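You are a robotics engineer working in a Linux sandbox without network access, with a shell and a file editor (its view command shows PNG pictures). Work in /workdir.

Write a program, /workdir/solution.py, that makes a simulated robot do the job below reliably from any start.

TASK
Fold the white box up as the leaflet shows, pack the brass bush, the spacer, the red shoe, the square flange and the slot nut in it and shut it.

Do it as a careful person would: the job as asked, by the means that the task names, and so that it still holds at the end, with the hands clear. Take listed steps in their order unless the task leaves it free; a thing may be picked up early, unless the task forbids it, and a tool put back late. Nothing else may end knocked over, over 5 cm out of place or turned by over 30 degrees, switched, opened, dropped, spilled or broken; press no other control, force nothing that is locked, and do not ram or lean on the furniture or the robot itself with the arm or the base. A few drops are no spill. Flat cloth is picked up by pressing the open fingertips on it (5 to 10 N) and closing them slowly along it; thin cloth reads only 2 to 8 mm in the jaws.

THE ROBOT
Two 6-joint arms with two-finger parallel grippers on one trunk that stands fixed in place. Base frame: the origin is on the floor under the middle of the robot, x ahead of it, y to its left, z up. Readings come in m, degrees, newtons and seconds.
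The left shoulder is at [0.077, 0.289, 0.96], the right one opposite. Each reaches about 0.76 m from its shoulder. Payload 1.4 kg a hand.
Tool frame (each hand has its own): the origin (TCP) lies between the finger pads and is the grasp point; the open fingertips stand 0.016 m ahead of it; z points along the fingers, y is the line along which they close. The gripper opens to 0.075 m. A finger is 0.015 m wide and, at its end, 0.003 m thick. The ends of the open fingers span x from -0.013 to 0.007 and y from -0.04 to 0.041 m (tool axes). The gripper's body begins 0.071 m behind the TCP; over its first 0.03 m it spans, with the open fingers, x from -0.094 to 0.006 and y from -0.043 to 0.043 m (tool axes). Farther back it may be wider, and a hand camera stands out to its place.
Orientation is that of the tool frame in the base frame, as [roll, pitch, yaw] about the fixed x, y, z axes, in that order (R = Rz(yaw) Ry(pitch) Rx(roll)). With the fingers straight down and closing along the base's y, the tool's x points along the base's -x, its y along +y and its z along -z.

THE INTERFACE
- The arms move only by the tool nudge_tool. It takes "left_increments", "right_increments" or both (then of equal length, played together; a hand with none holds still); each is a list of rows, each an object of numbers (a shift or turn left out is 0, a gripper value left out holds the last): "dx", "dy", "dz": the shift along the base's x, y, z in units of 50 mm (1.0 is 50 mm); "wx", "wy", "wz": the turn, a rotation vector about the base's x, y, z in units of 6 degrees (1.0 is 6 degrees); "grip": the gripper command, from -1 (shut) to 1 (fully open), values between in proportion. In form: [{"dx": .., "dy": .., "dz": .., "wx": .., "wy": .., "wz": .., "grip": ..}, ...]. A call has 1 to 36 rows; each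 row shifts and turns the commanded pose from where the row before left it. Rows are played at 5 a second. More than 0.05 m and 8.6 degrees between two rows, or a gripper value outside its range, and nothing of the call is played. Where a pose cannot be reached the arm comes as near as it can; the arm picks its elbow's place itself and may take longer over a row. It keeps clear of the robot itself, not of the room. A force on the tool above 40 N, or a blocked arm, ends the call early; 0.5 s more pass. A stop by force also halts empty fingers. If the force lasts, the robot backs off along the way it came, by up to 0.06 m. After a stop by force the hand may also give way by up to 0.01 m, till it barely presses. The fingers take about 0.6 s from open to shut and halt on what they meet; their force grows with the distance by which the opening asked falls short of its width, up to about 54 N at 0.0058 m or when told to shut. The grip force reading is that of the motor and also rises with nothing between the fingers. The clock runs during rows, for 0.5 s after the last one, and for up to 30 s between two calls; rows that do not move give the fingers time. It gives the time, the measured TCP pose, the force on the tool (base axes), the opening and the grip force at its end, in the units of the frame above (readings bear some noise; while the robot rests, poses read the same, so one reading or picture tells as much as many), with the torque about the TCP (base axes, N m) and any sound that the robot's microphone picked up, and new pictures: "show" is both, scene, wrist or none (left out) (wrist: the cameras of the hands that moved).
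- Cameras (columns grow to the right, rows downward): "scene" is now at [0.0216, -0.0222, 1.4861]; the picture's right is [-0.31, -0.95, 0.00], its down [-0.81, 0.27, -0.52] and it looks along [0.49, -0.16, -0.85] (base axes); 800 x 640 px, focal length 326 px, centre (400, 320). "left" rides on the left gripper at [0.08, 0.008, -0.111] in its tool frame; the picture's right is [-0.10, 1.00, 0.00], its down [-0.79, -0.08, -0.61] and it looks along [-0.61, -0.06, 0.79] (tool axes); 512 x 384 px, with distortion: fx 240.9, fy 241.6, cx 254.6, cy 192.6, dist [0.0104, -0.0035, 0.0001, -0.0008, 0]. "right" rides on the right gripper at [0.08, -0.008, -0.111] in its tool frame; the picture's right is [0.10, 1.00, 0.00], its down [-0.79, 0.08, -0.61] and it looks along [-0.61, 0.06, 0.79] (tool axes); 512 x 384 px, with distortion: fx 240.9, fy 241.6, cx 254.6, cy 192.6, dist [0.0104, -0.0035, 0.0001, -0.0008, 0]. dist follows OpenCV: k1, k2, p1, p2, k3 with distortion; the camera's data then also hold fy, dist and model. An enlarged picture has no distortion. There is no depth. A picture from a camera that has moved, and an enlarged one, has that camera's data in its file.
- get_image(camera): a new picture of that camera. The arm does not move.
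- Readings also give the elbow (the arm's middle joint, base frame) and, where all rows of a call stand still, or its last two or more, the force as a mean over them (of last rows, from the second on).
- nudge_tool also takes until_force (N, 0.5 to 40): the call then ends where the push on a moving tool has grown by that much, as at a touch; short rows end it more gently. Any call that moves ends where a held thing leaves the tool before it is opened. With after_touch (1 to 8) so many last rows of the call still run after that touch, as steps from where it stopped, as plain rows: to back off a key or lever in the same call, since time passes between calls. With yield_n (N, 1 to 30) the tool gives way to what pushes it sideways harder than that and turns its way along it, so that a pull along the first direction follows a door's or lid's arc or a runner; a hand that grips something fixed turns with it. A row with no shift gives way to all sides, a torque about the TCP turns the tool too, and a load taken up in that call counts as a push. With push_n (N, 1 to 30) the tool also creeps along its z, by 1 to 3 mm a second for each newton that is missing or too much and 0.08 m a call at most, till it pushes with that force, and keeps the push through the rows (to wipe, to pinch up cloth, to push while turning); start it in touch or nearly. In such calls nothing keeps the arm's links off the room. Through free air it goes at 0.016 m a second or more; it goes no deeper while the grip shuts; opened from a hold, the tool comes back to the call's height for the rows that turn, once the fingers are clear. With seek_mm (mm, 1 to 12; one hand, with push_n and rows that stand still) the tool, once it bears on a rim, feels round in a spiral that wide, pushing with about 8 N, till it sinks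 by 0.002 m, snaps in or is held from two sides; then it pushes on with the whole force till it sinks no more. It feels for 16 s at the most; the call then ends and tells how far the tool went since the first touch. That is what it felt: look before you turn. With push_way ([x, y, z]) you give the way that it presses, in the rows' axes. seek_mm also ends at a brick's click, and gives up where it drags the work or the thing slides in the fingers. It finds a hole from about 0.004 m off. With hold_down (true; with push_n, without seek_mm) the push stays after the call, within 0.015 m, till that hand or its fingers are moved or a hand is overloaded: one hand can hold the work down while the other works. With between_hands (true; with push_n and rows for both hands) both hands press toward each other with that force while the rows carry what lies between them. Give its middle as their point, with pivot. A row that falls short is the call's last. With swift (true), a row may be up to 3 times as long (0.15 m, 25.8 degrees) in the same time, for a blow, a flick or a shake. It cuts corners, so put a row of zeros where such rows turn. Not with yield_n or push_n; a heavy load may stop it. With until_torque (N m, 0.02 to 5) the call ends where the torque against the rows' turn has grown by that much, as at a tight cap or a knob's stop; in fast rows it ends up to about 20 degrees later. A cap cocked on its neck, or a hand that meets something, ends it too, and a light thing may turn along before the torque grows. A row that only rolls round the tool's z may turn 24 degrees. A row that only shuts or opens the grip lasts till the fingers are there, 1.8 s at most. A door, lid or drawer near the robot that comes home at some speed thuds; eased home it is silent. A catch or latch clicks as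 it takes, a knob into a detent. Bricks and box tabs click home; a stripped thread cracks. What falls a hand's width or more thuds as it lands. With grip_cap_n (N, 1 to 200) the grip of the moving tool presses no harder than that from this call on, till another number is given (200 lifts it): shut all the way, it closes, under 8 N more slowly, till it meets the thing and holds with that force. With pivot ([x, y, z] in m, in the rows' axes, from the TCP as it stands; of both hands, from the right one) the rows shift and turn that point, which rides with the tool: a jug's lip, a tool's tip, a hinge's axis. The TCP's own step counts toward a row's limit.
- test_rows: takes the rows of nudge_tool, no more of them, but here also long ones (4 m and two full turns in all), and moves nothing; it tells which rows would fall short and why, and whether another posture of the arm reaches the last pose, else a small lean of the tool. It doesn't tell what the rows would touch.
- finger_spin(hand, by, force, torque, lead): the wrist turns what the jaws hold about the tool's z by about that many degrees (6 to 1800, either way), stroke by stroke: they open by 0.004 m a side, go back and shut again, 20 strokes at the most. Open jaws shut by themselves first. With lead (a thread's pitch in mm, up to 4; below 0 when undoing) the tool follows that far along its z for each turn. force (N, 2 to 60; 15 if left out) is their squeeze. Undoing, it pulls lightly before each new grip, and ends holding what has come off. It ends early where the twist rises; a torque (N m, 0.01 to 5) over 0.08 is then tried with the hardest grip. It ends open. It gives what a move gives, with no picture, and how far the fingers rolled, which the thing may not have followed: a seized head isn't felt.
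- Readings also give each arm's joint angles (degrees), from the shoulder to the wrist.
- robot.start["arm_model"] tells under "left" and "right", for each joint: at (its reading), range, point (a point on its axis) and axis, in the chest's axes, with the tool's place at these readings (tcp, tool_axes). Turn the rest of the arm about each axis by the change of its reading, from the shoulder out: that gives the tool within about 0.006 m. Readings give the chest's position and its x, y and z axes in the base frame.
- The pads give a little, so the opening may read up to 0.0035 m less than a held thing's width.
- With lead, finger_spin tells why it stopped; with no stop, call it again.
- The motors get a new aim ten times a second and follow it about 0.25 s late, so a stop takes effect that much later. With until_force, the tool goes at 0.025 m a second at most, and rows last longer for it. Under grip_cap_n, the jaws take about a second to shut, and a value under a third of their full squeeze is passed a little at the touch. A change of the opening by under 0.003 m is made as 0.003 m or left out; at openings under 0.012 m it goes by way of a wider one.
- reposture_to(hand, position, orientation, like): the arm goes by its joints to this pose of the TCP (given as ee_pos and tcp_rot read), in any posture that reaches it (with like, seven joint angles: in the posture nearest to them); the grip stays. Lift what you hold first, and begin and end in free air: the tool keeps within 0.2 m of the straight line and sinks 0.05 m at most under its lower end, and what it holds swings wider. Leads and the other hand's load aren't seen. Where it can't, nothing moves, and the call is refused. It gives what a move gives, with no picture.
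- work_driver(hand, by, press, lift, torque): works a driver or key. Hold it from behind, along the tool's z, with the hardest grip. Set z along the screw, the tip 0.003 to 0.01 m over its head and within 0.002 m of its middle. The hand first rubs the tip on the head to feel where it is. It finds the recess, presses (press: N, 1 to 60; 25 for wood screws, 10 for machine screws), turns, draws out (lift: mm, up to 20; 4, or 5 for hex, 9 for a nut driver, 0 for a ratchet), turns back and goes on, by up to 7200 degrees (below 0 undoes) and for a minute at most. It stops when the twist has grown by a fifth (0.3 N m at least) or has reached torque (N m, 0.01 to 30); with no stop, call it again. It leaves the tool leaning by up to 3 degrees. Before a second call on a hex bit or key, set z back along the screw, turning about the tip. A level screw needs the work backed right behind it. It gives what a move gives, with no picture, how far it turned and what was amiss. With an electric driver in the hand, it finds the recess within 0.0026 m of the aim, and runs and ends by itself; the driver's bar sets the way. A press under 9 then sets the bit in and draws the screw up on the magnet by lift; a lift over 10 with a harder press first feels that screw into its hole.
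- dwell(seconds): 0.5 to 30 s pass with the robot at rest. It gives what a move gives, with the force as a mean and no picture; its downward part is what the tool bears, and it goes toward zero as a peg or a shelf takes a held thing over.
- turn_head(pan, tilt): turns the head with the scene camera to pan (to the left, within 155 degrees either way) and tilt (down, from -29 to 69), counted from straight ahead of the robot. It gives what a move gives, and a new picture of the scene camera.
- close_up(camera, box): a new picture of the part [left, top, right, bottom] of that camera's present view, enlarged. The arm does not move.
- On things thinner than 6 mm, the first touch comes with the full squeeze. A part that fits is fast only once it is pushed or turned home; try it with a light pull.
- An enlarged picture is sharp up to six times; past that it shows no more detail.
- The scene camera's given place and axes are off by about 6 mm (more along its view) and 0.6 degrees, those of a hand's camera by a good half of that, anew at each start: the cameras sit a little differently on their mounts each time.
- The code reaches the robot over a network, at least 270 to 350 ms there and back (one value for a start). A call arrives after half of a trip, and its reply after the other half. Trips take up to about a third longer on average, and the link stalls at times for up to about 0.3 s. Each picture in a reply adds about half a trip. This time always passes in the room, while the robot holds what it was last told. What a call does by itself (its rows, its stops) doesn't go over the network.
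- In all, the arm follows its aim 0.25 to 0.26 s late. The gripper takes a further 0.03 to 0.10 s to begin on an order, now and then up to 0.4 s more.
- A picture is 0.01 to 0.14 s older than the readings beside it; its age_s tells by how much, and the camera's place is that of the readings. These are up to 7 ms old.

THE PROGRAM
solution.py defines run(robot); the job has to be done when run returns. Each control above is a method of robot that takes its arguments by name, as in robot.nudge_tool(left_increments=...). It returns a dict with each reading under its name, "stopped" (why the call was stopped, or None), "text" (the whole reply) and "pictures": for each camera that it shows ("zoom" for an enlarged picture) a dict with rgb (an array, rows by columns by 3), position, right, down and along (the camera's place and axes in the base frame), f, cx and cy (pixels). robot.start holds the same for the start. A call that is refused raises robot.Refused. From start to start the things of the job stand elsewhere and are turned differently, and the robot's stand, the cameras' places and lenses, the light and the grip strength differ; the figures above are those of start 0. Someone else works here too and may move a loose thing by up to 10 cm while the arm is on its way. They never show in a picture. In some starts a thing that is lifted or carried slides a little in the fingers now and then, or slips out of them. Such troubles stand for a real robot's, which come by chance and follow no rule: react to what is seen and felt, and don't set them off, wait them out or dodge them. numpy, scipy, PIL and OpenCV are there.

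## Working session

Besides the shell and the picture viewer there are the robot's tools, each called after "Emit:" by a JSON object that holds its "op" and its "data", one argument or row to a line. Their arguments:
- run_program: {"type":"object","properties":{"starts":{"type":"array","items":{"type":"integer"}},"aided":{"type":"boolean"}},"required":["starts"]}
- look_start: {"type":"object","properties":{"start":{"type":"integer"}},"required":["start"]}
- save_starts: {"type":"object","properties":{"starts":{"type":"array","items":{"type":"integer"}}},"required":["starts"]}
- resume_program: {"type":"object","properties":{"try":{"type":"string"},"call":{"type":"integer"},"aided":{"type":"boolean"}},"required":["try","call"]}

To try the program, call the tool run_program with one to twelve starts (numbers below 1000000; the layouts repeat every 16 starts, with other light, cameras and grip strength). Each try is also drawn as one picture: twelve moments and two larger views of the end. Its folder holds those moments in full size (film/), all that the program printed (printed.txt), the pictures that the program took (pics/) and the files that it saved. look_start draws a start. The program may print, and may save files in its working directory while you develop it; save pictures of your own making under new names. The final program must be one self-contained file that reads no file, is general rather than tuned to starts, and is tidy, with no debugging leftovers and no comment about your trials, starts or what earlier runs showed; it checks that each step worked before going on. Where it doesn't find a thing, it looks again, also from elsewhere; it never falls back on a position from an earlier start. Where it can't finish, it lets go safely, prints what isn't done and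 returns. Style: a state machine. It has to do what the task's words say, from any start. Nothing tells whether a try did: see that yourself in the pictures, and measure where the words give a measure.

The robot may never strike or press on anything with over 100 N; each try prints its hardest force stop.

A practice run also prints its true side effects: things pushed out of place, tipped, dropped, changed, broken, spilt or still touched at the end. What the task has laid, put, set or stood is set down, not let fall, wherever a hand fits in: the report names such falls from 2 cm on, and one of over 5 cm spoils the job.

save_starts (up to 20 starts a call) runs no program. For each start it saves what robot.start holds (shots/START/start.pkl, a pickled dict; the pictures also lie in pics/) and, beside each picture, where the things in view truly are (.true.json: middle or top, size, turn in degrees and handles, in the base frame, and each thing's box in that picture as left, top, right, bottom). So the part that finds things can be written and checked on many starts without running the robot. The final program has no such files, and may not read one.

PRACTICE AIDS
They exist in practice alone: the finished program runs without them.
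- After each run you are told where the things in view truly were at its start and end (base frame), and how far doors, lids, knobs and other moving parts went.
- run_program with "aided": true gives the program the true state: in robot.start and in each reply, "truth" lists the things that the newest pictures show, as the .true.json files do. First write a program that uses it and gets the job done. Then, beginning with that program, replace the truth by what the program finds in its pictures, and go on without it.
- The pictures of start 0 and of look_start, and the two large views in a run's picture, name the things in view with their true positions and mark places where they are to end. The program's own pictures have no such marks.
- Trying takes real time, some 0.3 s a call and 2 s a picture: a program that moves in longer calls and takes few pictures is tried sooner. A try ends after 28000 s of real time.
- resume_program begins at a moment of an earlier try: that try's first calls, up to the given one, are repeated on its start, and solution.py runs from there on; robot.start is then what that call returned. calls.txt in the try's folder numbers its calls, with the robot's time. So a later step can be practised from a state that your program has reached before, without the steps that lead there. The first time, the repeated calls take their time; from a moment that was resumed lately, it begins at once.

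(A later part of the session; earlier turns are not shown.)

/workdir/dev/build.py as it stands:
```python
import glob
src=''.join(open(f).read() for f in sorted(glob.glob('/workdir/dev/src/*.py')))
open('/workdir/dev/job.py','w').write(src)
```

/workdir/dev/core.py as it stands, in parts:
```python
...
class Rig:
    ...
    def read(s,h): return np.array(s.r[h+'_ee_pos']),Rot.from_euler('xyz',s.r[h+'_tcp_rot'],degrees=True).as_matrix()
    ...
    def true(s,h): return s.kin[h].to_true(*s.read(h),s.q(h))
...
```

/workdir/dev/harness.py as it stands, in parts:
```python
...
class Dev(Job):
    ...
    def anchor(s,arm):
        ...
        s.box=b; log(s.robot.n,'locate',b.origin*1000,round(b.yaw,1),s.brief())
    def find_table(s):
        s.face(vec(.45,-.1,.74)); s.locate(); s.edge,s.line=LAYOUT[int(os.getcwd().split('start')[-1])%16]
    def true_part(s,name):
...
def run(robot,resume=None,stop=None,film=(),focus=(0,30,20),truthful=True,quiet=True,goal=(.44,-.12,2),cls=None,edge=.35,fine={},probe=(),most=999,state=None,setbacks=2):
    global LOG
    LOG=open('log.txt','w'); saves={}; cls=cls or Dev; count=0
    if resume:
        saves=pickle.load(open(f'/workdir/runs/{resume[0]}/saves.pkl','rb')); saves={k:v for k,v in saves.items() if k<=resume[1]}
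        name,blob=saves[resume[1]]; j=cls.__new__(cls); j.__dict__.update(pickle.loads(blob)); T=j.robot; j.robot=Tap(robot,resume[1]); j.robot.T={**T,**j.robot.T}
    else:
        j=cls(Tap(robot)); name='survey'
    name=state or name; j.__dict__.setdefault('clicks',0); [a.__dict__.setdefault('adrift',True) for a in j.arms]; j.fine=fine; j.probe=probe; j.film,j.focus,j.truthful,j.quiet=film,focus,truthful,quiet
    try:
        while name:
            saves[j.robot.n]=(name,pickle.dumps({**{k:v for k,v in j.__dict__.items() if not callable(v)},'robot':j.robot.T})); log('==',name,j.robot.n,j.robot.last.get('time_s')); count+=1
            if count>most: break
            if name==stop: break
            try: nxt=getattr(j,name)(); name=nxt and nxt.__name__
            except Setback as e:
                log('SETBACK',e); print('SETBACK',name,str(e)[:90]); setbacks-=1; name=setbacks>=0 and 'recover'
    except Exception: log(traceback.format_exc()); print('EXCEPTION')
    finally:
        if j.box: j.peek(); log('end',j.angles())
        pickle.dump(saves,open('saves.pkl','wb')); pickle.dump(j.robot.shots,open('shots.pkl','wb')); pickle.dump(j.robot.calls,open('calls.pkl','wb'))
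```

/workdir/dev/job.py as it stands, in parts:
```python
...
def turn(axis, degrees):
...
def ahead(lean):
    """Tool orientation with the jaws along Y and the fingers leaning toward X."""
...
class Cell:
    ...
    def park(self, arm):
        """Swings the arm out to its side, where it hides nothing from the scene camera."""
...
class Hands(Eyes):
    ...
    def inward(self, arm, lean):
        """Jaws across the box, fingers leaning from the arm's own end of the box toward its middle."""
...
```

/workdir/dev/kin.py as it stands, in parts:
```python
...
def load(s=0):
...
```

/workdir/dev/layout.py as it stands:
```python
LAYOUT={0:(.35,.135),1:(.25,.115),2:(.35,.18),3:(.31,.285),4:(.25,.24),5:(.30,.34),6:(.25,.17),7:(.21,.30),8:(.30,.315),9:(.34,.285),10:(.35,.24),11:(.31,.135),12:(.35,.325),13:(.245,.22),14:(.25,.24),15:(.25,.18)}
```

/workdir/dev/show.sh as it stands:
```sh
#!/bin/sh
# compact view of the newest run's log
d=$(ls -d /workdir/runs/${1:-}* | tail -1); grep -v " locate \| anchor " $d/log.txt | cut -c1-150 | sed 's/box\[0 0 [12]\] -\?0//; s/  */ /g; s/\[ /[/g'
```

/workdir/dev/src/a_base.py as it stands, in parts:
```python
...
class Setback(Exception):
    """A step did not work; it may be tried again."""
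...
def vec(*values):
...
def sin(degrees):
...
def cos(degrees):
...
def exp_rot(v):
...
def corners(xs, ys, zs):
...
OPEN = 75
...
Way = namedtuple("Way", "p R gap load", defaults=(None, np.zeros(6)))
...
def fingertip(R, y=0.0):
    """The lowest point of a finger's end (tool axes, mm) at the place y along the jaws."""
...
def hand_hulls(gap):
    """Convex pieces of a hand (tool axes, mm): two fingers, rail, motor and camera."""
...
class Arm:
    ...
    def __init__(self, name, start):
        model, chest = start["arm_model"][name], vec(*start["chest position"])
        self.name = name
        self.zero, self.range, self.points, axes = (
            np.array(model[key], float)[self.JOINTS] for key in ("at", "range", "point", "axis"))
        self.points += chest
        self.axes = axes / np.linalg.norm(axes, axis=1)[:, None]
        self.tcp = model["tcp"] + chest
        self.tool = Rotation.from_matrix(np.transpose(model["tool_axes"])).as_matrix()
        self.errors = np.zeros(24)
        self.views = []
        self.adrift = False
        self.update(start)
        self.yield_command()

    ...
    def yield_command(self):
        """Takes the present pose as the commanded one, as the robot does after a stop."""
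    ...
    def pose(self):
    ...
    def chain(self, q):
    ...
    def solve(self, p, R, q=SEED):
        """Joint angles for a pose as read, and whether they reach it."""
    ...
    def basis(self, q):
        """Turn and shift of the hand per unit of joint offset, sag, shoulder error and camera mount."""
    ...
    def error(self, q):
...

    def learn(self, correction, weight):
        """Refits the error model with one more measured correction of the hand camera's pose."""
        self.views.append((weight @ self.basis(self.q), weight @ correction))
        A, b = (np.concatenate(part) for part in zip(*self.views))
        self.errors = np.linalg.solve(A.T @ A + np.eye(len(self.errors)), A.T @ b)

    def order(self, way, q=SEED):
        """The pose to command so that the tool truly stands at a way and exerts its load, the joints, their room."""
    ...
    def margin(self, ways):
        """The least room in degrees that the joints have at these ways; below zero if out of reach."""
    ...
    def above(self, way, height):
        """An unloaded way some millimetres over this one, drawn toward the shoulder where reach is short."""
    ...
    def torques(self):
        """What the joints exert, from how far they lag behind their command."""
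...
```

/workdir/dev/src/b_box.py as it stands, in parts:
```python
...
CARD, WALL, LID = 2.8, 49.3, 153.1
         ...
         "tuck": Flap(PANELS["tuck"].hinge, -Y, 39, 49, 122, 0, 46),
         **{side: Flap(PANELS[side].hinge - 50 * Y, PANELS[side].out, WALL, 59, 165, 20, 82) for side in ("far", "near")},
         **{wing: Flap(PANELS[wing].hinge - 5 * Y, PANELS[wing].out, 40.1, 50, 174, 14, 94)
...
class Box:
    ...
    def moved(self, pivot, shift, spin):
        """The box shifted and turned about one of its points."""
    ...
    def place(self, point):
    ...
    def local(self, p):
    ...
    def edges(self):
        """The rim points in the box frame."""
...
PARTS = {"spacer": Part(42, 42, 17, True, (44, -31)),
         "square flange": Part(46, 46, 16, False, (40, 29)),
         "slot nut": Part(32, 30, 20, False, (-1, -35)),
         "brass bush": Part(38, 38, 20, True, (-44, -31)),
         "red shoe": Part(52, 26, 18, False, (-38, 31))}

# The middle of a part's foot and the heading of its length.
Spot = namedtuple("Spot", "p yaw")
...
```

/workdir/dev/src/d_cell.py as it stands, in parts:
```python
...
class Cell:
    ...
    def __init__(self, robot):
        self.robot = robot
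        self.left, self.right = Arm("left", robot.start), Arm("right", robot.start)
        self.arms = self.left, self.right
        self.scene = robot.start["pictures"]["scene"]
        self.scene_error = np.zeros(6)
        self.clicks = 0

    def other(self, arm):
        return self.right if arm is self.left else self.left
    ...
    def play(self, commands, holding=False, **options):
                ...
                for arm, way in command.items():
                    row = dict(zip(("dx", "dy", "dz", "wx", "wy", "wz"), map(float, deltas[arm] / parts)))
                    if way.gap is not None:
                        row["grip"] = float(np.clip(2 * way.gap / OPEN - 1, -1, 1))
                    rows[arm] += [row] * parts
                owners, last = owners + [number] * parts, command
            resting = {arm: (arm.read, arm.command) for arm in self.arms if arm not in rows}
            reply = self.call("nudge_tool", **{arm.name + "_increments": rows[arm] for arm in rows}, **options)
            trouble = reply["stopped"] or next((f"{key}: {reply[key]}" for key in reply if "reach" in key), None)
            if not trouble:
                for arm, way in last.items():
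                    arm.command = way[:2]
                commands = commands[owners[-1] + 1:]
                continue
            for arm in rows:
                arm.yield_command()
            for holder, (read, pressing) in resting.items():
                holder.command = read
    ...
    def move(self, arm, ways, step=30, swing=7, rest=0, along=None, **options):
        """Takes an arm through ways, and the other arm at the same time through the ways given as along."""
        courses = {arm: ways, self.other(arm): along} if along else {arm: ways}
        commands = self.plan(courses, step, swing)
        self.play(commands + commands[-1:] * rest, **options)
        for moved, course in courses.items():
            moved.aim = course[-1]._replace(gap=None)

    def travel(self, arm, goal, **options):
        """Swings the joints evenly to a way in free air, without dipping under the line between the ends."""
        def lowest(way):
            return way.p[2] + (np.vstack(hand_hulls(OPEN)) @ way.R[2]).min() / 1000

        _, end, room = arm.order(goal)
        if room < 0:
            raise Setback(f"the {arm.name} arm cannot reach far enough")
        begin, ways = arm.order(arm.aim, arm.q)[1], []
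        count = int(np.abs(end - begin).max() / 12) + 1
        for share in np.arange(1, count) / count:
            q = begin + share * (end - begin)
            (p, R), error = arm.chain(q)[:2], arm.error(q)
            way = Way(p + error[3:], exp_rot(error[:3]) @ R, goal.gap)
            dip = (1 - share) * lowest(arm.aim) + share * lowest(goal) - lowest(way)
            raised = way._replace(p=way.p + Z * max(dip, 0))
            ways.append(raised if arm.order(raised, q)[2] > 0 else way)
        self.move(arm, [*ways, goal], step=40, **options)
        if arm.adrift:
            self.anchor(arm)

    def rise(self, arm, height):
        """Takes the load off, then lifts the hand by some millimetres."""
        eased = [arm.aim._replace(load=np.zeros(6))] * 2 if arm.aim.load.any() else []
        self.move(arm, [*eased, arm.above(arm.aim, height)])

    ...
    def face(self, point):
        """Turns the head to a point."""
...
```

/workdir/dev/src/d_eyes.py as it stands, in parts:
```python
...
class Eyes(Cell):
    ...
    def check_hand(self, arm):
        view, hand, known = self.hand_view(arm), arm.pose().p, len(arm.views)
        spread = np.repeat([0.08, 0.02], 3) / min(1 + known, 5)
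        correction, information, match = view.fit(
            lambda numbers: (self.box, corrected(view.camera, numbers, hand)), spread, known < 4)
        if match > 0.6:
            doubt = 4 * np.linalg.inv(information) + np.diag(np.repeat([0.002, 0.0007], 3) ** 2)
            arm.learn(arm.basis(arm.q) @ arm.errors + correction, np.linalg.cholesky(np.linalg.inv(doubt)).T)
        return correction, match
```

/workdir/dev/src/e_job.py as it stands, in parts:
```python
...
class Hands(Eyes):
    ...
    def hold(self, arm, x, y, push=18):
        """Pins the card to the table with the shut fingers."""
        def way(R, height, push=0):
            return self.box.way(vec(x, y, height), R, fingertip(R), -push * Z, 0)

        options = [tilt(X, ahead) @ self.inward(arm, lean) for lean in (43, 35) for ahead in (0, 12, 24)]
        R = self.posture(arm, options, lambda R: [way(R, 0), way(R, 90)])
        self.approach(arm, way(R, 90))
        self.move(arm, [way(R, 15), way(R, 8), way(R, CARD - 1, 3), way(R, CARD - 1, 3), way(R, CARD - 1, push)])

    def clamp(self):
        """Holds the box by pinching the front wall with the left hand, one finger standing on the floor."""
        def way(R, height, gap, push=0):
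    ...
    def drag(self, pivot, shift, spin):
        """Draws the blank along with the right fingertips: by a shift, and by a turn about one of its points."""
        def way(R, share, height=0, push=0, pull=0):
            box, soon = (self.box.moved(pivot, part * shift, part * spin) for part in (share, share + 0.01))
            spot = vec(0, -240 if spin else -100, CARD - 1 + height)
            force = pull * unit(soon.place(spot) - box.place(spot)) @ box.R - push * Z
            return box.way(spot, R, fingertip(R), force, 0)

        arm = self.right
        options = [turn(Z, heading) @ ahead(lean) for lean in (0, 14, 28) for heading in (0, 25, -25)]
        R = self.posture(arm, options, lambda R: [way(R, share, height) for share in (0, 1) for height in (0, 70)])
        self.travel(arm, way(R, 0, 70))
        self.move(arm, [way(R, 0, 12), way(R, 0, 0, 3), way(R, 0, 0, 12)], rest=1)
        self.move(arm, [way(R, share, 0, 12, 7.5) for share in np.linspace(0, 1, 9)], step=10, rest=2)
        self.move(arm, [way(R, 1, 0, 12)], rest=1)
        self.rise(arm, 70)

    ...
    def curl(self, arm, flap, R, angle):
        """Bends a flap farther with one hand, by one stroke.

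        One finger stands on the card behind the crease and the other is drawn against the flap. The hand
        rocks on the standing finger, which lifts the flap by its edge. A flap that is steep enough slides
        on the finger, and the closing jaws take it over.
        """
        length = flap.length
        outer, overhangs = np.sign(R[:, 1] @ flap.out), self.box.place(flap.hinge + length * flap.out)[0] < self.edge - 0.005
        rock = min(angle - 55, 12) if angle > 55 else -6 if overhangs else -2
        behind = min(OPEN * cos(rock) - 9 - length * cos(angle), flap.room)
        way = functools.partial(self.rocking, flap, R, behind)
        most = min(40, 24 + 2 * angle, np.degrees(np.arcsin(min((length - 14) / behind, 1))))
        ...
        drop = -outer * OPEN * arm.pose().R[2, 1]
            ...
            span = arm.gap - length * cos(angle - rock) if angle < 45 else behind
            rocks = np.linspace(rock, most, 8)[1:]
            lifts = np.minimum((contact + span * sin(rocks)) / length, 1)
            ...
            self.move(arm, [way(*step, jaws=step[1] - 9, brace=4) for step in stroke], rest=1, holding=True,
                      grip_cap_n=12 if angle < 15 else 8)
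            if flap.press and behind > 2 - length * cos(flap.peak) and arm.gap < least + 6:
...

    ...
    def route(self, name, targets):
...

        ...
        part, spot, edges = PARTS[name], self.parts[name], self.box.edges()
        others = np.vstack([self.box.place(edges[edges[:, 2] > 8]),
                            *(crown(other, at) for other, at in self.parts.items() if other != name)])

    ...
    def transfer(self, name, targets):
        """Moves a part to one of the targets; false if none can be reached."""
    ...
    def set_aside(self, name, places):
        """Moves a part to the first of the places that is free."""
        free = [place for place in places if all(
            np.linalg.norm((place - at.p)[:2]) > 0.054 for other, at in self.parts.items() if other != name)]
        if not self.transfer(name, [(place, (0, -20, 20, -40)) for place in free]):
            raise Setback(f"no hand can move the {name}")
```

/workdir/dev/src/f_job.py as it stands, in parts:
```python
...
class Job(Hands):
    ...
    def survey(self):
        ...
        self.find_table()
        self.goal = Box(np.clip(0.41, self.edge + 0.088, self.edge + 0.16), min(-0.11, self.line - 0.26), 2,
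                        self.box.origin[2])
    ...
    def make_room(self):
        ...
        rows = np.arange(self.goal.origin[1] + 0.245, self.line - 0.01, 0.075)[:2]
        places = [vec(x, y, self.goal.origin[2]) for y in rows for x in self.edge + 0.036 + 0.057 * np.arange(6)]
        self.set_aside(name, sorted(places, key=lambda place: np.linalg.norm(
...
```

View /workdir/tmp/l.png

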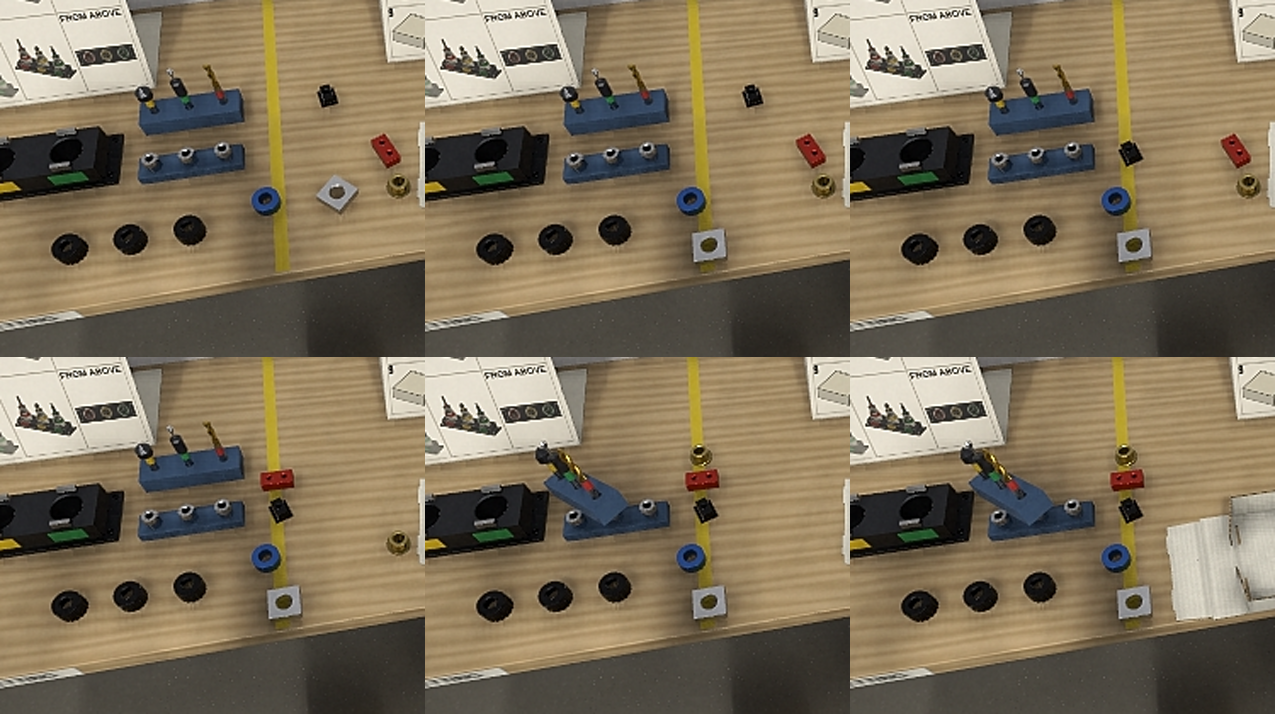

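```bash
cd /workdir; python3 - <<'E'
import json,glob,pickle
exec(open('dev/layout.py').read())
for k in range(16):
    e,l=LAYOUT[k]; T={}
    for f in glob.glob(f'shots/{k}/pics/*.true.json'):
        for t in json.load(open(f))['things']:
            if 'centre' in t and 'size' in t and 'white box' not in t['name']:
                c=t['centre']; n=t['name']
                if n in T and T[n][1]<round(c[1]-l,3): continue
                T[n]=(round(c[0]-e,3),round(c[1]-l,3),round(t['foot_top_z'][1]-.74,3),t['size'][:2])
    P=('spacer','brass bush','red shoe','square flange','slot nut')
    print(k,'|',' '.join(f'{n}{v[:3]}' for n,v in T.items() if n not in P and v[1]<.16),'| parts maxy',max(v[1] for n,v in T.items() if n in P))
E
```

```text
0 | black collet nut(0.089, 0.124, 0.023) spring collet(0.209, 0.069, 0.039) | parts maxy 0.011
1 |  | parts maxy -0.003
2 | black collet nut(0.089, 0.129, 0.023) | parts maxy -0.005
3 | spring collet(0.199, 0.069, 0.039) black collet nut(0.079, 0.124, 0.023) | parts maxy -0.117
4 | black collet nut(0.089, 0.119, 0.023) spring collet(0.209, 0.119, 0.039) collet stand(0.209, 0.119, 0.017) | parts maxy -0.083
5 | black collet nut(0.089, 0.119, 0.023) | parts maxy -0.057
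6 | black collet nut(0.089, 0.139, 0.023) spring collet(0.209, 0.139, 0.039) | parts maxy -0.047
7 | spring collet(0.199, 0.104, 0.039) twist drill(0.299, 0.104, 0.119) | parts maxy -0.065
8 | black collet nut(0.089, 0.144, 0.023) | parts maxy 0.006
9 | black collet nut(0.099, 0.124, 0.023) spring collet(0.219, 0.069, 0.039) | parts maxy -0.01
10 | black collet nut(0.089, 0.119, 0.023) | parts maxy -0.046
11 | black collet nut(0.079, 0.124, 0.023) | parts maxy 0.018
12 | black collet nut(0.089, 0.134, 0.023) | parts maxy -0.025
13 | spring collet(0.214, 0.084, 0.039) black collet nut(0.094, 0.139, 0.023) | parts maxy -0.046
14 |  | parts maxy -0.095
15 | black collet nut(0.089, 0.129, 0.023) | parts maxy -0.025
```

```bash
cd /workdir; python3 - <<'E'
def sub(p,*pairs):
    s=open(p).read()
    for a,b in pairs:
        assert s.count(a)==1,(p,a,s.count(a))
        s=s.replace(a,b)
    open(p,'w').write(s)
open('dev/sub.py','w').write('''def sub(p,*pairs):
    p='/workdir/dev/'+p; s=open(p).read()
    for a,b in pairs:
        assert s.count(a)==1,(p,a,s.count(a))
        s=s.replace(a,b)
    open(p,'w').write(s)
def cut(p,a,b,new):
    p='/workdir/dev/'+p; s=open(p).read(); i=s.index(a); j=s.index(b,i) if b else len(s)
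    open(p,'w').write(s[:i]+new+s[j:])
''')
exec(open('dev/sub.py').read())
sub('src/a_base.py',
('''    def learn(self, correction, weight):
        """Refits the error model with one more measured correction of the hand camera's pose."""
        self.views.append((weight @ self.basis(self.q), weight @ correction))
        A, b = (np.concatenate(part) for part in zip(*self.views))
        self.errors = np.linalg.solve(A.T @ A + np.eye(len(self.errors)), A.T @ b)
''','''    def learn(self, rows, misses):
        """Refits the error model with more measurements, each scaled by its uncertainty."""
        self.lessons.append((rows, rows @ self.errors + misses))
        A, b = (np.concatenate(part) for part in zip(*self.lessons))
        self.errors = np.linalg.solve(A.T @ A + np.eye(len(self.errors)), A.T @ b)

    def finger(self, y=0.0):
        """Where a fingertip is, with the links bent by their load."""
        hand = self.pose()
        lever, flex = hand.R @ fingertip(hand.R, y) / 1000, self.chain(self.q)[3] @ (self.FLEX * self.torques())
        return hand.p + lever - flex[:3] - np.cross(flex[3:], lever)

    def feel(self, height, y=0.0):
        """Learns from a fingertip that is pressed on something of known height."""
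        tip = self.finger(y)
        row = np.r_[np.cross(tip - self.read[0], Z), Z] @ self.basis(self.q) * (np.arange(24) < 18)
        if abs(height - tip[2]) < 0.008:
            self.learn(row[None] / 0.001, vec(height - tip[2]) / 0.001)
'''),
("self.views = []","self.lessons = []"))
sub('src/d_eyes.py',("len(arm.views)","len(arm.lessons)"),
("            arm.learn(arm.basis(arm.q) @ arm.errors + correction, np.linalg.cholesky(np.linalg.inv(doubt)).T)\n",
"            weight = np.linalg.cholesky(np.linalg.inv(doubt)).T\n            arm.learn(weight @ arm.basis(arm.q), weight @ correction)\n"))
sub('src/d_cell.py',
('''        self.clicks = 0
''','''        self.clicks = 0
        self.table = self.edge = self.line = None
'''),
('''            trouble = reply["stopped"] or next((f"{key}: {reply[key]}" for key in reply if "reach" in key), None)
''','''            trouble = reply["stopped"] or "".join(re.findall(r".*(?:reach|commanded pose).*", reply["text"]))
'''),
('''            moved.aim = course[-1]._replace(gap=None)
''','''            moved.aim = course[-1]._replace(gap=None)
            if not moved.aim.load.any() and np.linalg.norm(moved.read[0] - moved.command[0]) > 0.04:
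                moved.yield_command()
                moved.adrift = True
                raise Setback(f"the {moved.name} hand has not followed its command")
'''))
cut('src/d_cell.py','    def travel(','    def rise(','''    def travel(self, arm, goal, **options):
        """Swings the joints evenly to a way in free air, high over what stands beyond the yellow line."""
        def heights(way):
            points = way.p + np.vstack(hand_hulls(OPEN)) @ way.R.T / 1000
            beyond = self.line is not None and points[:, 1].max() > self.line + 0.01 and points[:, 0].max() > self.edge + 0.2
            return points[:, 2].min(), self.table + 0.15 if beyond else 0

        _, end, room = arm.order(goal)
        if room < 0:
            raise Setback(f"the {arm.name} arm cannot reach far enough")
        begin, ways = arm.order(arm.aim, arm.q)[1], []
        count = int(np.abs(end - begin).max() / 8) + 1
        for share in np.arange(1, count) / count:
            q = begin + share * (end - begin)
            (p, R), error = arm.chain(q)[:2], arm.error(q)
            way = Way(p + error[3:], exp_rot(error[:3]) @ R, goal.gap)
            low, needed = heights(way)
            dip = max((1 - share) * heights(arm.aim)[0] + share * heights(goal)[0], needed) - low
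            raised = arm.above(way, 1000 * dip) if dip > 0.002 else way
            ways.append(raised if arm.order(raised, q)[2] > 0 else way)
        self.move(arm, [*ways, goal], step=40, swing=8, **options)
        if arm.adrift:
            self.anchor(arm)

''')
sub('src/e_job.py',
('''way(R, CARD - 1, 3), way(R, CARD - 1, 3), way(R, CARD - 1, push)])
''','''way(R, CARD - 1, 3), way(R, CARD - 1, 3), way(R, CARD - 1, push)])
        if push > 10:
            arm.feel(self.table + CARD / 1000)
'''),
('''        self.move(arm, [way(R, 0, 12), way(R, 0, 0, 3), way(R, 0, 0, 12)], rest=1)
        self.move(arm, [way(R, share, 0, 12, 7.5) for share in np.linspace(0, 1, 9)], step=10, rest=2)
        self.move(arm, [way(R, 1, 0, 12)], rest=1)
''','''        self.move(arm, [way(R, 0, 12), way(R, 0, 0, 3), way(R, 0, 0, 16)], rest=1)
        arm.feel(self.table + CARD / 1000)
        self.move(arm, [way(R, share, 0, 16, 9) for share in np.linspace(0, 1, 9)], step=10, rest=2)
        self.move(arm, [way(R, 1, 0, 16)], rest=1)
'''),
('''        others = np.vstack([self.box.place(edges[edges[:, 2] > 8]),
''','''        others = np.vstack([self.box.place(edges[edges[:, 2] > 8]), vec(self.edge, self.line, self.table) + NEIGHBOURS,
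'''))
cut('src/e_job.py','        rock = min(angle - 55, 12)','            rocks = np.linspace','''        rock = min(angle - 55, 12) if angle > 55 else -6 if overhangs else -4
        behind = min(OPEN * cos(rock) - 7 - length * cos(angle), flap.room)
        way = functools.partial(self.rocking, flap, R, behind)
        most = min(40, 26 + 2 * angle, np.degrees(np.arcsin(min((length - 14) / behind, 1))))
        most = next((rock for rock in np.arange(most, 14, -3) if arm.margin([way(rock, 60), way(rock, 30)]) > 2), 14)
        self.move(arm, [way(rock, OPEN, 0, length * sin(angle) + 25, OPEN), way(rock, OPEN, 0, 14), way(rock, OPEN, 0, 7),
                        way(rock, OPEN, 3), way(rock, OPEN, 3), way(rock, OPEN)], rest=1)
        arm.feel(self.table + CARD / 1000, -outer * OPEN / 2)
        foot, free = (self.box.local(arm.finger(side * OPEN / 2)) for side in (-outer, outer))
        rock, behind = max(rock, np.degrees((free - foot)[2] / OPEN)), (flap.hinge - foot) @ flap.out
        way = functools.partial(self.rocking, flap, R, behind)
        contact, least = length * sin(angle - rock) - behind * sin(rock), max(behind - length + 12, 16)
        touch = behind * cos(rock) + length * cos(angle - rock)
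        with contextlib.suppress(Slip):
            self.move(arm, [way(rock, OPEN, brace=2), way(rock, touch, jaws=touch - 3, brace=3)], rest=3,
                      grip_cap_n=200 if angle < 15 else 8)
            span = arm.gap - length * cos(angle - rock) if angle < 45 else behind
''')
sub('src/e_job.py',("grip_cap_n=12 if angle < 15 else 8)","grip_cap_n=11 if angle < 15 else 8)"))
cut('src/e_job.py','        free = [place for place in places','        if not self.transfer(name, [(place','''        free = [place for place in places if all(
            np.linalg.norm((place - at.p)[:2]) > 0.006 + (PARTS[name].length + PARTS[other].length) / 1900
            for other, at in self.parts.items() if other != name)]
''')
sub('src/b_box.py',('''# The middle of a part's foot''','''# The room kept for the other job's things, from the yellow line's front end; the taller ones stand farther back.
NEIGHBOURS = np.vstack([corners((depth - 0.02, depth, depth + 0.02), np.arange(start, 0.3, 0.02), np.arange(top, 0, -0.02))
                        for depth, start, top in ((0.09, 0.095, 0.025), (0.21, 0.045, 0.045), (0.31, 0.045, 0.125))])

# The middle of a part's foot'''),("WALL, 59, 165, 20, 82)","WALL, 59, 165, 20, 84)"))
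sub('src/f_job.py',("self.edge + 0.16)","self.edge + 0.18)"),("0.057 * np.arange(6)]","0.012 * np.arange(26)]"))
sub('harness.py',("    def find_table(s):\n        s.face(","    def find_table(s):\n        s.table=.74; s.face("),("    name=state or name;","    [a.__dict__.setdefault('lessons',a.__dict__.get('views')) for a in j.arms]; j.__dict__.setdefault('table',.74)\n    name=state or name;"))
E
cat > solution.py <<'E'
import sys; sys.path.insert(0,'/workdir/dev')
import harness
def run(robot): harness.run(robot,resume=('083_start0',222),most=30,setbacks=0)
E
```

```text
(no output)
```

Emit:
{"op": "resume_program", "data": {
  "try": "083_start0",
  "call": 222,
  "aided": true
}}

```text
start 0: the program ran to its end; ended at 728 s after 90 calls; force stops 0; side effects: ts tools was pushed out of place; picture: runs/088_start0/film.png
truly, at the start (base frame, m): white box middle [0.467, -0.279, 0.741], turned 169.0 degrees; brass bush middle [0.462, -0.057, 0.75], turned -96.0 degrees; white box inside top [0.466, -0.281, 0.743], turned 169.0 degrees; spacer middle [0.469, 0.146, 0.748], turned -168.0 degrees; red shoe middle [0.529, -0.047, 0.749], turned -159.0 degrees; square flange middle [0.462, 0.038, 0.748], turned -134.0 degrees; slot nut middle [0.66, 0.035, 0.75], turned -171.0 degrees; white box right side middle [0.357, -0.258, 0.741], turned to -0.0 degrees (shut 90.0, open 0.0); white box right front ear middle [0.378, -0.153, 0.741], turned to -0.0 degrees (shut 90.0, open 0.0); white box right back ear middle [0.338, -0.362, 0.741], turned to 0.0 degrees (shut 90.0, open 0.0); black collet nut middle [0.439, 0.259, 0.752], turned 0.0 degrees; white box front wall middle [0.486, -0.175, 0.741], turned to -0.0 degrees (shut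 90.0, open 0.0); white box wall top middle [0.492, -0.147, 0.741], turned to -0.0 degrees (shut 90.0, open 0.0); white box back wall middle [0.447, -0.384, 0.741], turned to -0.0 degrees (shut 90.0, open 0.0); white box inner wall middle [0.497, -0.12, 0.741], turned to -0.0 degrees (shut 90.0, open 0.0); spring collet middle [0.559, 0.204, 0.762], turned 0.0 degrees
truly, at the end (base frame, m): white box middle [0.429, -0.126, 0.741], turned 179.0 degrees; brass bush middle [0.671, 0.123, 0.75], turned -55.0 degrees; white box inside top [0.429, -0.127, 0.743], turned 179.0 degrees; spacer middle [0.469, 0.146, 0.748], turned -168.0 degrees; red shoe middle [0.616, 0.122, 0.749], turned -91.0 degrees; square flange middle [0.388, 0.122, 0.748], turned -180.0 degrees; slot nut middle [0.555, 0.121, 0.75], turned -161.0 degrees; white box front wall middle [0.43, -0.019, 0.743], turned to 4.3 degrees (shut 90.0, open 0.0); white box wall top middle [0.431, 0.006, 0.748], turned to 61.4 degrees (shut 90.0, open 0.0); white box inner wall middle [0.431, 0.012, 0.775], turned to 14.9 degrees (shut 90.0, open 0.0); white box right front ear middle [0.371, -0.043, 0.767], turned to 82.2 degrees (shut 90.0, open 0.0); white box left front ear middle [0.488, -0.044, 0.766], turned to 80.8 degrees (shut 90.0, open 0.0); white box right side middle [0.341, -0.124, 0.766], turned to 87.1 degrees (shut 90.0, open 0.0); white box left side middle [0.516, -0.127, 0.766], turned to 89.8 degrees (shut 90.0, open 0.0); white box back wall middle [0.427, -0.232, 0.742], turned to 0.0 degrees (shut 90.0, open 0.0); white box right back ear middle [0.322, -0.224, 0.765], turned to -39.3 degrees (shut 90.0, open 0.0)
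truly, parts that move: white box right side turns from 90 (shut) to 0 (open) degrees: -0 at the start, -0 to 161.4 on the way, 87.1 at the end; white box right front ear turns from 90 (shut) to 0 (open) degrees: -0 at the start, -78.8 to 153.6 on the way, 82.2 at the end; white box right back ear turns from 90 (shut) to 0 (open) degrees: 0 at the start, -78.8 to 0.4 on the way, -39.3 at the end; white box front wall turns from 90 (shut) to 0 (open) degrees: -0 at the start, -0.2 to 20.6 on the way, 4.3 at the end; white box wall top turns from 90 (shut) to 0 (open) degrees: -0 at the start, -0 to 116.8 on the way, 61.4 at the end; white box back wall turns from 90 (shut) to 0 (open) degrees: -0 at the start, -0.1 to 6.1 on the way, 0 at the end; white box inner wall turns from 90 (shut) to 0 (open) degrees: -0 at the start, -0 to 32.3 on the way, 14.9 at the end; white box right lid wing turns from 90 (shut) to 0 (open) degrees: 0 at the start, 0 to 0.2 on the way, 0.1 at the end
SETBACK fold_back_ears the front wall is not in the jaws
```

```bash
cd /workdir; dev/show.sh | grep -v "^== inspect\| transfer\| set_down" | head -150
```

```text
== crease_inner 222 509.7
225 hold:791 r [2 -60 5] g0.0 F [0 1 -22] ft19 
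228 curl:851 l [-1 193 1] [-2 119 4] g74.0 F [1 2 -23] ft20 
229 curl:860 l [-2 184 0] [-3 121 2] g62.6/2 F [0 -1 -17] ft15 
230 curl:872 l [-6 128 5] [-5 176 29] g54.0/7 F [1 -5 -15] ft19 inner=16 top=17 
231 curl:878 l [-1 123 66] [-1 190 100] g75.0 F [0 -1 0] ft1 inner=0 top=2 
234 curl:851 l [-2 197 0] [-3 123 3] g74.5 F [1 2 -19] ft20 
235 curl:860 l [-4 186 -1] [-5 129 2] g57.4/0 F [0 -1 -16] ft17 
236 curl:872 l [-8 132 5] [-7 175 31] g50.3/7 F [1 -5 -15] ft19 inner=18 top=17 
237 curl:878 l [-1 130 63] [-2 194 102] g75.0 F [-2 -4 8] ft2 inner=2 top=2 near=87 
240 sweep:893 l [-2 192 8] [-1 118 18] g75.0 F [2 -2 -8] ft2 
241 sweep:894 l [0 87 31] [0 14 46] g75.0 F [0 -1 -3] ft3 
242 sweep:896 l [-1 85 23] [-1 12 38] g75.0 F [1 -1 -4] ft4 
243 sweep:897 l [-2 160 40] [-2 86 50] g75.0 F [0 -1 0] ft4 
247 curl:851 l [-2 199 0] [-3 124 2] g74.5 F [0 2 -19] ft19 
248 curl:860 l [-5 184 0] [-5 128 2] g56.9/2 F [0 -1 -15] ft15 
249 curl:872 l [-8 135 5] [-7 177 29] g48.8/7 F [1 -6 -14] ft19 inner=20 top=18 
250 curl:878 l [1 127 64] [0 192 101] g74.6 F [-1 -1 1] ft5 inner=4 top=3 
253 curl:851 l [-3 197 0] [-3 123 3] g74.3 F [1 2 -21] ft18 
254 curl:860 l [-4 183 0] [-4 126 2] g57.1/0 F [1 -1 -19] ft15 
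255 curl:872 l [-8 134 6] [-8 175 31] g48.2/10 F [1 -5 -15] ft20 inner=25 top=17 
256 curl:878 l [2 124 64] [1 188 103] g75.0 F [0 0 -1] ft7 inner=6 top=3 
259 sweep:893 l [-1 195 7] [0 121 17] g75.0 F [1 -2 -7] ft0 
260 sweep:894 l [-2 90 30] [-2 16 45] g75.0 F [1 -2 -5] ft1 top=8 inner=11 
261 sweep:896 l [-4 87 26] [-4 13 40] g75.0 F [1 -2 -6] ft3 
262 sweep:897 l [0 160 42] [0 85 52] g75.0 F [1 -1 -2] ft3 
266 sweep:893 l [-1 192 7] [0 118 17] g75.0 F [2 -2 -8] ft2 
267 sweep:894 l [2 96 33] [1 21 45] g75.0 F [0 -4 -7] ft6 inner=32 front=3 top=107 
268 sweep:896 l [2 92 28] [2 18 40] g75.0 F [0 -4 -6] ft4 fF=86 front=1 nF=86 top=117 
269 sweep:897 l [-3 160 41] [-2 86 51] g75.0 F [1 -1 -2] ft4 inner=16 top=61 front=0 nF=82 fF=81 
== raise_front 277 628.5
280 hold:791 r [2 -61 3] g0.0 F [0 0 -20] ft20 
283 raise_front:1185 l [1 139 36] g2.4/26 F [6 -5 -15] ft2 
284 raise_front:1188 l [1 111 70] g2.4/25 F [0 -3 2] ft7 box[0 0 10] 0 tilt6 inner=16 back=6 top=78 front=15 
285 raise_front:1189 l [0 109 91] [0 149 94] g40.4/0 F [-2 -1 3] ft2 back=0 inner=16 top=61 front=2 
== roll_front 291 670.9
294 hold:791 r [2 -64 3] g0.0 F [0 3 -23] ft19 
297 roll_front:1207 l [-2 118 21] [1 58 66] g75.0 F [2 -24 -7] ft15 box[1 -5 1] -1 inner=14 top=110 front=21 fF=82 nF=85 
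298 roll_front:1210 l [1 76 50] [0 47 81] g42.2/0 F [1 -9 -6] ft1 box[1 -6 1] -1 inner=15 nF=82 front=6 fF=81 top=62 
299 roll_front:1211 l [-5 70 13] [-5 38 15] g31.2/0 F [1 -1 -2] ft6 box[1 -6 1] -1 
300 roll_front:1213 l [-12 61 3] [-12 83 3] g22.1/0 F [1 1 -1] ft3 box[1 -6 1] -1 front=3 
301 roll_front:1214 l [-3 78 9] g0.0 F [1 0 -1] ft5 box[1 -6 1] -1 front=4 
302 roll_front:1215 l [-1 68 12] [-1 92 12] g24.0/0 F [0 0 0] ft4 box[1 -6 1] -1 
== fold_back_ears 308 716.1
311 clamp:803 l [-1 80 10] g0.0 F [0 0 0] ft3 
SETBACK the front wall is not in the jaws
end {'front': 4.3, 'top': 61.4, 'inner': 14.9, 'near front ear': 82.2, 'far front ear': 80.8, 'near': 87.1, 'far': 89.8, 'back': 0.0, 'near back ear':
```

```bash
cd /workdir; cat > dev/exp.py <<'E'
import sys; sys.path.insert(0,'/workdir/dev')
import harness; from harness import *
class Exp(Dev):
    lost=1
    def fric(s):
        D=[]; rnd=np.random.default_rng(1)
        for arm,y in ((s.left,150),(s.right,-150)):
            for k in range(6):
                R=turn(Z,rnd.uniform(-40,40))@ahead(rnd.uniform(5,30)) if k%2 else s.inward(arm,rnd.uniform(15,40)); c=vec(rnd.uniform(-80,80),y*rnd.uniform(.3,1),130)
                s.travel(arm,s.box.way(c,R,fingertip(R),gap=OPEN))
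                for i in range(7):
                    size=(25,25,8)[i%3]; before=arm.order(arm.aim,arm.q)[1]; q0=arm.q
                    Rn=exp_rot(rnd.normal(size=3)*size/400)@R
                    w=s.box.way(c+rnd.uniform(-1,1,3)*size,Rn,fingertip(Rn),gap=OPEN)
                    if arm.margin([w])<3: continue
                    s.move(arm,[w],rest=i%2*2); after=arm.order(arm.aim,arm.q)[1]
                    D.append((arm.name,after-before,arm.q-q0,arm.torques(),arm.q,1000*(arm.pose().p-w.p),i%2))
            s.park(arm)
        pickle.dump(D,open('fric.pkl','wb'))
E
cat > solution.py <<'E'
import sys; sys.path.insert(0,'/workdir/dev')
import harness,exp
def run(robot): harness.run(robot,resume=('083_start0',222),most=1,setbacks=0,cls=exp.Exp,state='fric')
E
```

```text
(no output)
```

Emit:
{"op": "resume_program", "data": {
  "try": "083_start0",
  "call": 222,
  "aided": true
}}

```text
start 0: the program ran to its end; ended at 511 s after 1 calls; force stops 0; side effects: ts tools was pushed out of place; picture: runs/089_start0/film.png
truly, at the start (base frame, m): white box middle [0.467, -0.279, 0.741], turned 169.0 degrees; brass bush middle [0.462, -0.057, 0.75], turned -96.0 degrees; white box inside top [0.466, -0.281, 0.743], turned 169.0 degrees; spacer middle [0.469, 0.146, 0.748], turned -168.0 degrees; red shoe middle [0.529, -0.047, 0.749], turned -159.0 degrees; square flange middle [0.462, 0.038, 0.748], turned -134.0 degrees; slot nut middle [0.66, 0.035, 0.75], turned -171.0 degrees; white box right side middle [0.357, -0.258, 0.741], turned to -0.0 degrees (shut 90.0, open 0.0); white box right front ear middle [0.378, -0.153, 0.741], turned to -0.0 degrees (shut 90.0, open 0.0); white box right back ear middle [0.338,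 -0.362, 0.741], turned to 0.0 degrees (shut 90.0, open 0.0); black collet nut middle [0.439, 0.259, 0.752], turned 0.0 degrees; white box front wall middle [0.486, -0.175, 0.741], turned to -0.0 degrees (shut 90.0, open 0.0); white box wall top middle [0.492, -0.147, 0.741], turned to -0.0 degrees (shut 90.0, open 0.0); white box back wall middle [0.447, -0.384, 0.741], turned to -0.0 degrees (shut 90.0, open 0.0); white box inner wall middle [0.497, -0.12, 0.741], turned to -0.0 degrees (shut 90.0, open 0.0); spring collet middle [0.559, 0.204, 0.762], turned 0.0 degrees
truly, at the end (base frame, m): white box middle [0.428, -0.123, 0.742], turned 180.0 degrees; brass bush middle [0.671, 0.123, 0.75], turned -55.0 degrees; white box inside top [0.428, -0.125, 0.743], turned 180.0 degrees; spacer middle [0.469, 0.146, 0.748], turned -168.0 degrees; red shoe middle [0.616, 0.122, 0.749], turned -91.0 degrees; square flange middle [0.388, 0.122, 0.748], turned -180.0 degrees; slot nut middle [0.555, 0.121, 0.75], turned -161.0 degrees; black collet nut middle [0.439, 0.429, 0.752], turned 0.0 degrees; white box right lid wing middle [0.327, -0.333, 0.742], turned to 0.2 degrees (shut 90.0, open 0.0); white box lid flap middle [0.427, -0.427, 0.742], turned to 0.3 degrees (shut 90.0, open 0.0); yellow marker ring middle [0.439, 0.649, 0.747], turned 0.0 degrees; black collet nut middle [0.439, 0.344, 0.752], turned 0.0 degrees; white box lid middle [0.428, -0.33, 0.742], turned to -0.2 degrees (shut 90.0, open 0.0); white box right back ear middle [0.322, -0.222, 0.765], turned to -39.4 degrees (shut 90.0, open 0.0); red marker ring middle [0.439, 0.739, 0.747], turned 0.0 degrees; black collet nut middle [0.439, 0.259, 0.752], turned 0.0 degrees
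truly, parts that move: white box right side turns from 90 (shut) to 0 (open) degrees: -0 at the start, -0 to -0 on the way, -0 at the end; white box right front ear turns from 90 (shut) to 0 (open) degrees: -0 at the start, -0 to -0 on the way, -0 at the end; white box right back ear turns from 90 (shut) to 0 (open) degrees: 0 at the start, -39.4 to 0 on the way, -39.4 at the end; white box front wall turns from 90 (shut) to 0 (open) degrees: -0 at the start, -0 to -0 on the way, -0 at the end; white box wall top turns from 90 (shut) to 0 (open) degrees: -0 at the start, -0 to -0 on the way, -0 at the end; white box back wall turns from 90 (shut) to 0 (open) degrees: -0 at the start, -0 to -0 on the way, -0 at the end; white box inner wall turns from 90 (shut) to 0 (open) degrees: -0 at the start, -0 to -0 on the way, -0 at the end; white box right lid wing turns from 90 (shut) to 0 (open) degrees: 0.2 at the start, 0.2 to 0.2 on the way, 0.2 at the end
SETBACK fric the left arm cannot reach far enough
```

```bash
cd /workdir; cat > dev/fricplot.py <<'E'
import pickle,glob,numpy as np,cv2
D=pickle.load(open(sorted(glob.glob('runs/*/fric.pkl'))[-1],'rb'))
np.set_printoptions(precision=2,suppress=True,linewidth=200)
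K=np.array([320,360,320,16,14,10.])
im=np.full((440,1320,3),255,'u1')
for a,n in enumerate(('left','right')):
    d=[x for x in D if x[0]==n]; dq=np.array([x[2] for x in d]); lag=np.degrees(np.array([x[3] for x in d])/K); e=np.array([x[5] for x in d])
    print(n,'pos err mean',e.mean(0),'sd',e.std(0),'max',abs(e).max(0))
    for j in range(6):
        m=abs(dq[:,j])>.3; A=np.c_[np.sign(dq[m,j]),np.ones(m.sum())]; c=np.linalg.lstsq(A,lag[m,j],rcond=None)[0]; print(' j',j,c,'res',(A@c-lag[m,j]).std().round(2))
        ox,oy=110+220*j,110+220*a; cv2.line(im,(ox-100,oy),(ox+100,oy),(200,200,200)); cv2.line(im,(ox,oy-100),(ox,oy+100),(200,200,200))
        for x,y,dd in zip(dq[:,j],lag[:,j],d): cv2.circle(im,(int(ox+np.clip(x*12,-100,100)),int(oy-np.clip(y*80,-105,105))),2,(0,0,200) if dd[6] else (200,0,0),-1)
cv2.imwrite('tmp/l.png',im)
E
python3 dev/fricplot.py
```

```text
Traceback (most recent call last):
  File "/workdir/dev/fricplot.py", line 2, in <module>
    D=pickle.load(open(sorted(glob.glob('runs/*/fric.pkl'))[-1],'rb'))
                       ~~~~~~~~~~~~~~~~~~~~~~~~~~~~~~~~~~~~^^^^
IndexError: list index out of range
```

View /workdir/tmp/l.png

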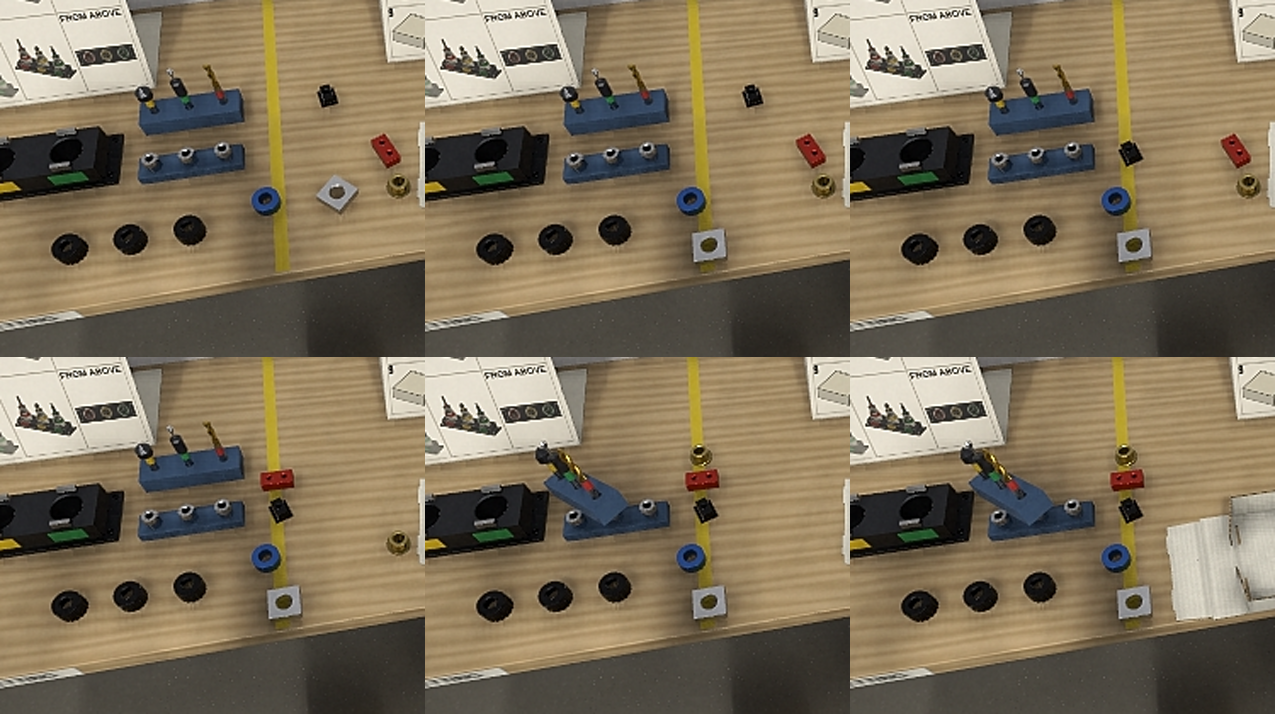

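```bash
cd /workdir; python3 - <<'E'
exec(open('dev/sub.py').read())
sub('exp.py',("                s.travel(arm,s.box.way(c,R,fingertip(R),gap=OPEN))\n","                m=arm.margin([s.box.way(c,R,fingertip(R),gap=OPEN)]); log(k,m)\n                if m<8: continue\n                s.travel(arm,s.box.way(c,R,fingertip(R),gap=OPEN))\n"),("range(6)","range(8)"),("rnd.uniform(-80,80)","rnd.uniform(-80,40)"),(",130)",",110)"))
E
```

```text
(no output)
```

Emit:
{"op": "resume_program", "data": {
  "try": "083_start0",
  "call": 222,
  "aided": true
}}

```text
start 0: the program ran to its end; ended at 731 s after 125 calls; force stops 0; side effects: ts tools was pushed out of place; picture: runs/090_start0/film.png
truly, at the start (base frame, m): white box middle [0.467, -0.279, 0.741], turned 169.0 degrees; brass bush middle [0.462, -0.057, 0.75], turned -96.0 degrees; white box inside top [0.466, -0.281, 0.743], turned 169.0 degrees; spacer middle [0.469, 0.146, 0.748], turned -168.0 degrees; red shoe middle [0.529, -0.047, 0.749], turned -159.0 degrees; square flange middle [0.462, 0.038, 0.748], turned -134.0 degrees; slot nut middle [0.66, 0.035, 0.75], turned -171.0 degrees; white box right side middle [0.357, -0.258, 0.741], turned to -0.0 degrees (shut 90.0, open 0.0); white box right front ear middle [0.378, -0.153, 0.741], turned to -0.0 degrees (shut 90.0, open 0.0); white box right back ear middle [0.338, -0.362, 0.741], turned to 0.0 degrees (shut 90.0, open 0.0); black collet nut middle [0.439, 0.259, 0.752], turned 0.0 degrees; white box front wall middle [0.486, -0.175, 0.741], turned to -0.0 degrees (shut 90.0, open 0.0); white box wall top middle [0.492, -0.147, 0.741], turned to -0.0 degrees (shut 90.0, open 0.0); white box back wall middle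 [0.447, -0.384, 0.741], turned to -0.0 degrees (shut 90.0, open 0.0); white box inner wall middle [0.497, -0.12, 0.741], turned to -0.0 degrees (shut 90.0, open 0.0); spring collet middle [0.559, 0.204, 0.762], turned 0.0 degrees
truly, at the end (base frame, m): white box middle [0.428, -0.123, 0.742], turned 180.0 degrees; brass bush middle [0.671, 0.123, 0.75], turned -55.0 degrees; white box inside top [0.428, -0.125, 0.743], turned 180.0 degrees; spacer middle [0.469, 0.146, 0.748], turned -168.0 degrees; red shoe middle [0.616, 0.122, 0.749], turned -91.0 degrees; square flange middle [0.388, 0.122, 0.748], turned -180.0 degrees; slot nut middle [0.555, 0.121, 0.75], turned -161.0 degrees; black collet nut middle [0.439, 0.429, 0.752], turned 0.0 degrees; white box right lid wing middle [0.327, -0.333, 0.742], turned to 0.2 degrees (shut 90.0, open 0.0); white box lid flap middle [0.427, -0.427, 0.742], turned to 0.3 degrees (shut 90.0, open 0.0); yellow marker ring middle [0.439, 0.649, 0.747], turned 0.0 degrees; black collet nut middle [0.439, 0.344, 0.752], turned 0.0 degrees; white box lid middle [0.428, -0.33, 0.742], turned to -0.2 degrees (shut 90.0, open 0.0); white box right back ear middle [0.322, -0.222, 0.765], turned to -39.4 degrees (shut 90.0, open 0.0); red marker ring middle [0.439, 0.739, 0.747], turned 0.0 degrees; black collet nut middle [0.439, 0.259, 0.752], turned 0.0 degrees
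truly, parts that move: white box right side turns from 90 (shut) to 0 (open) degrees: -0 at the start, -0 to 86.7 on the way, 86.7 at the end; white box right front ear turns from 90 (shut) to 0 (open) degrees: -0 at the start, -0 to 82.2 on the way, 82.2 at the end; white box right back ear turns from 90 (shut) to 0 (open) degrees: 0 at the start, -39.4 to 0 on the way, -39.4 at the end; white box front wall turns from 90 (shut) to 0 (open) degrees: -0 at the start, -0 to -0 on the way, -0 at the end; white box wall top turns from 90 (shut) to 0 (open) degrees: -0 at the start, -0 to -0 on the way, 0 at the end; white box back wall turns from 90 (shut) to 0 (open) degrees: -0 at the start, -0 to 0.1 on the way, 0.1 at the end; white box inner wall turns from 90 (shut) to 0 (open) degrees: -0 at the start, -0 to -0 on the way, -0 at the end; white box right lid wing turns from 90 (shut) to 0 (open) degrees: 0.2 at the start, 0.2 to 0.2 on the way, 0.2 at the end
```

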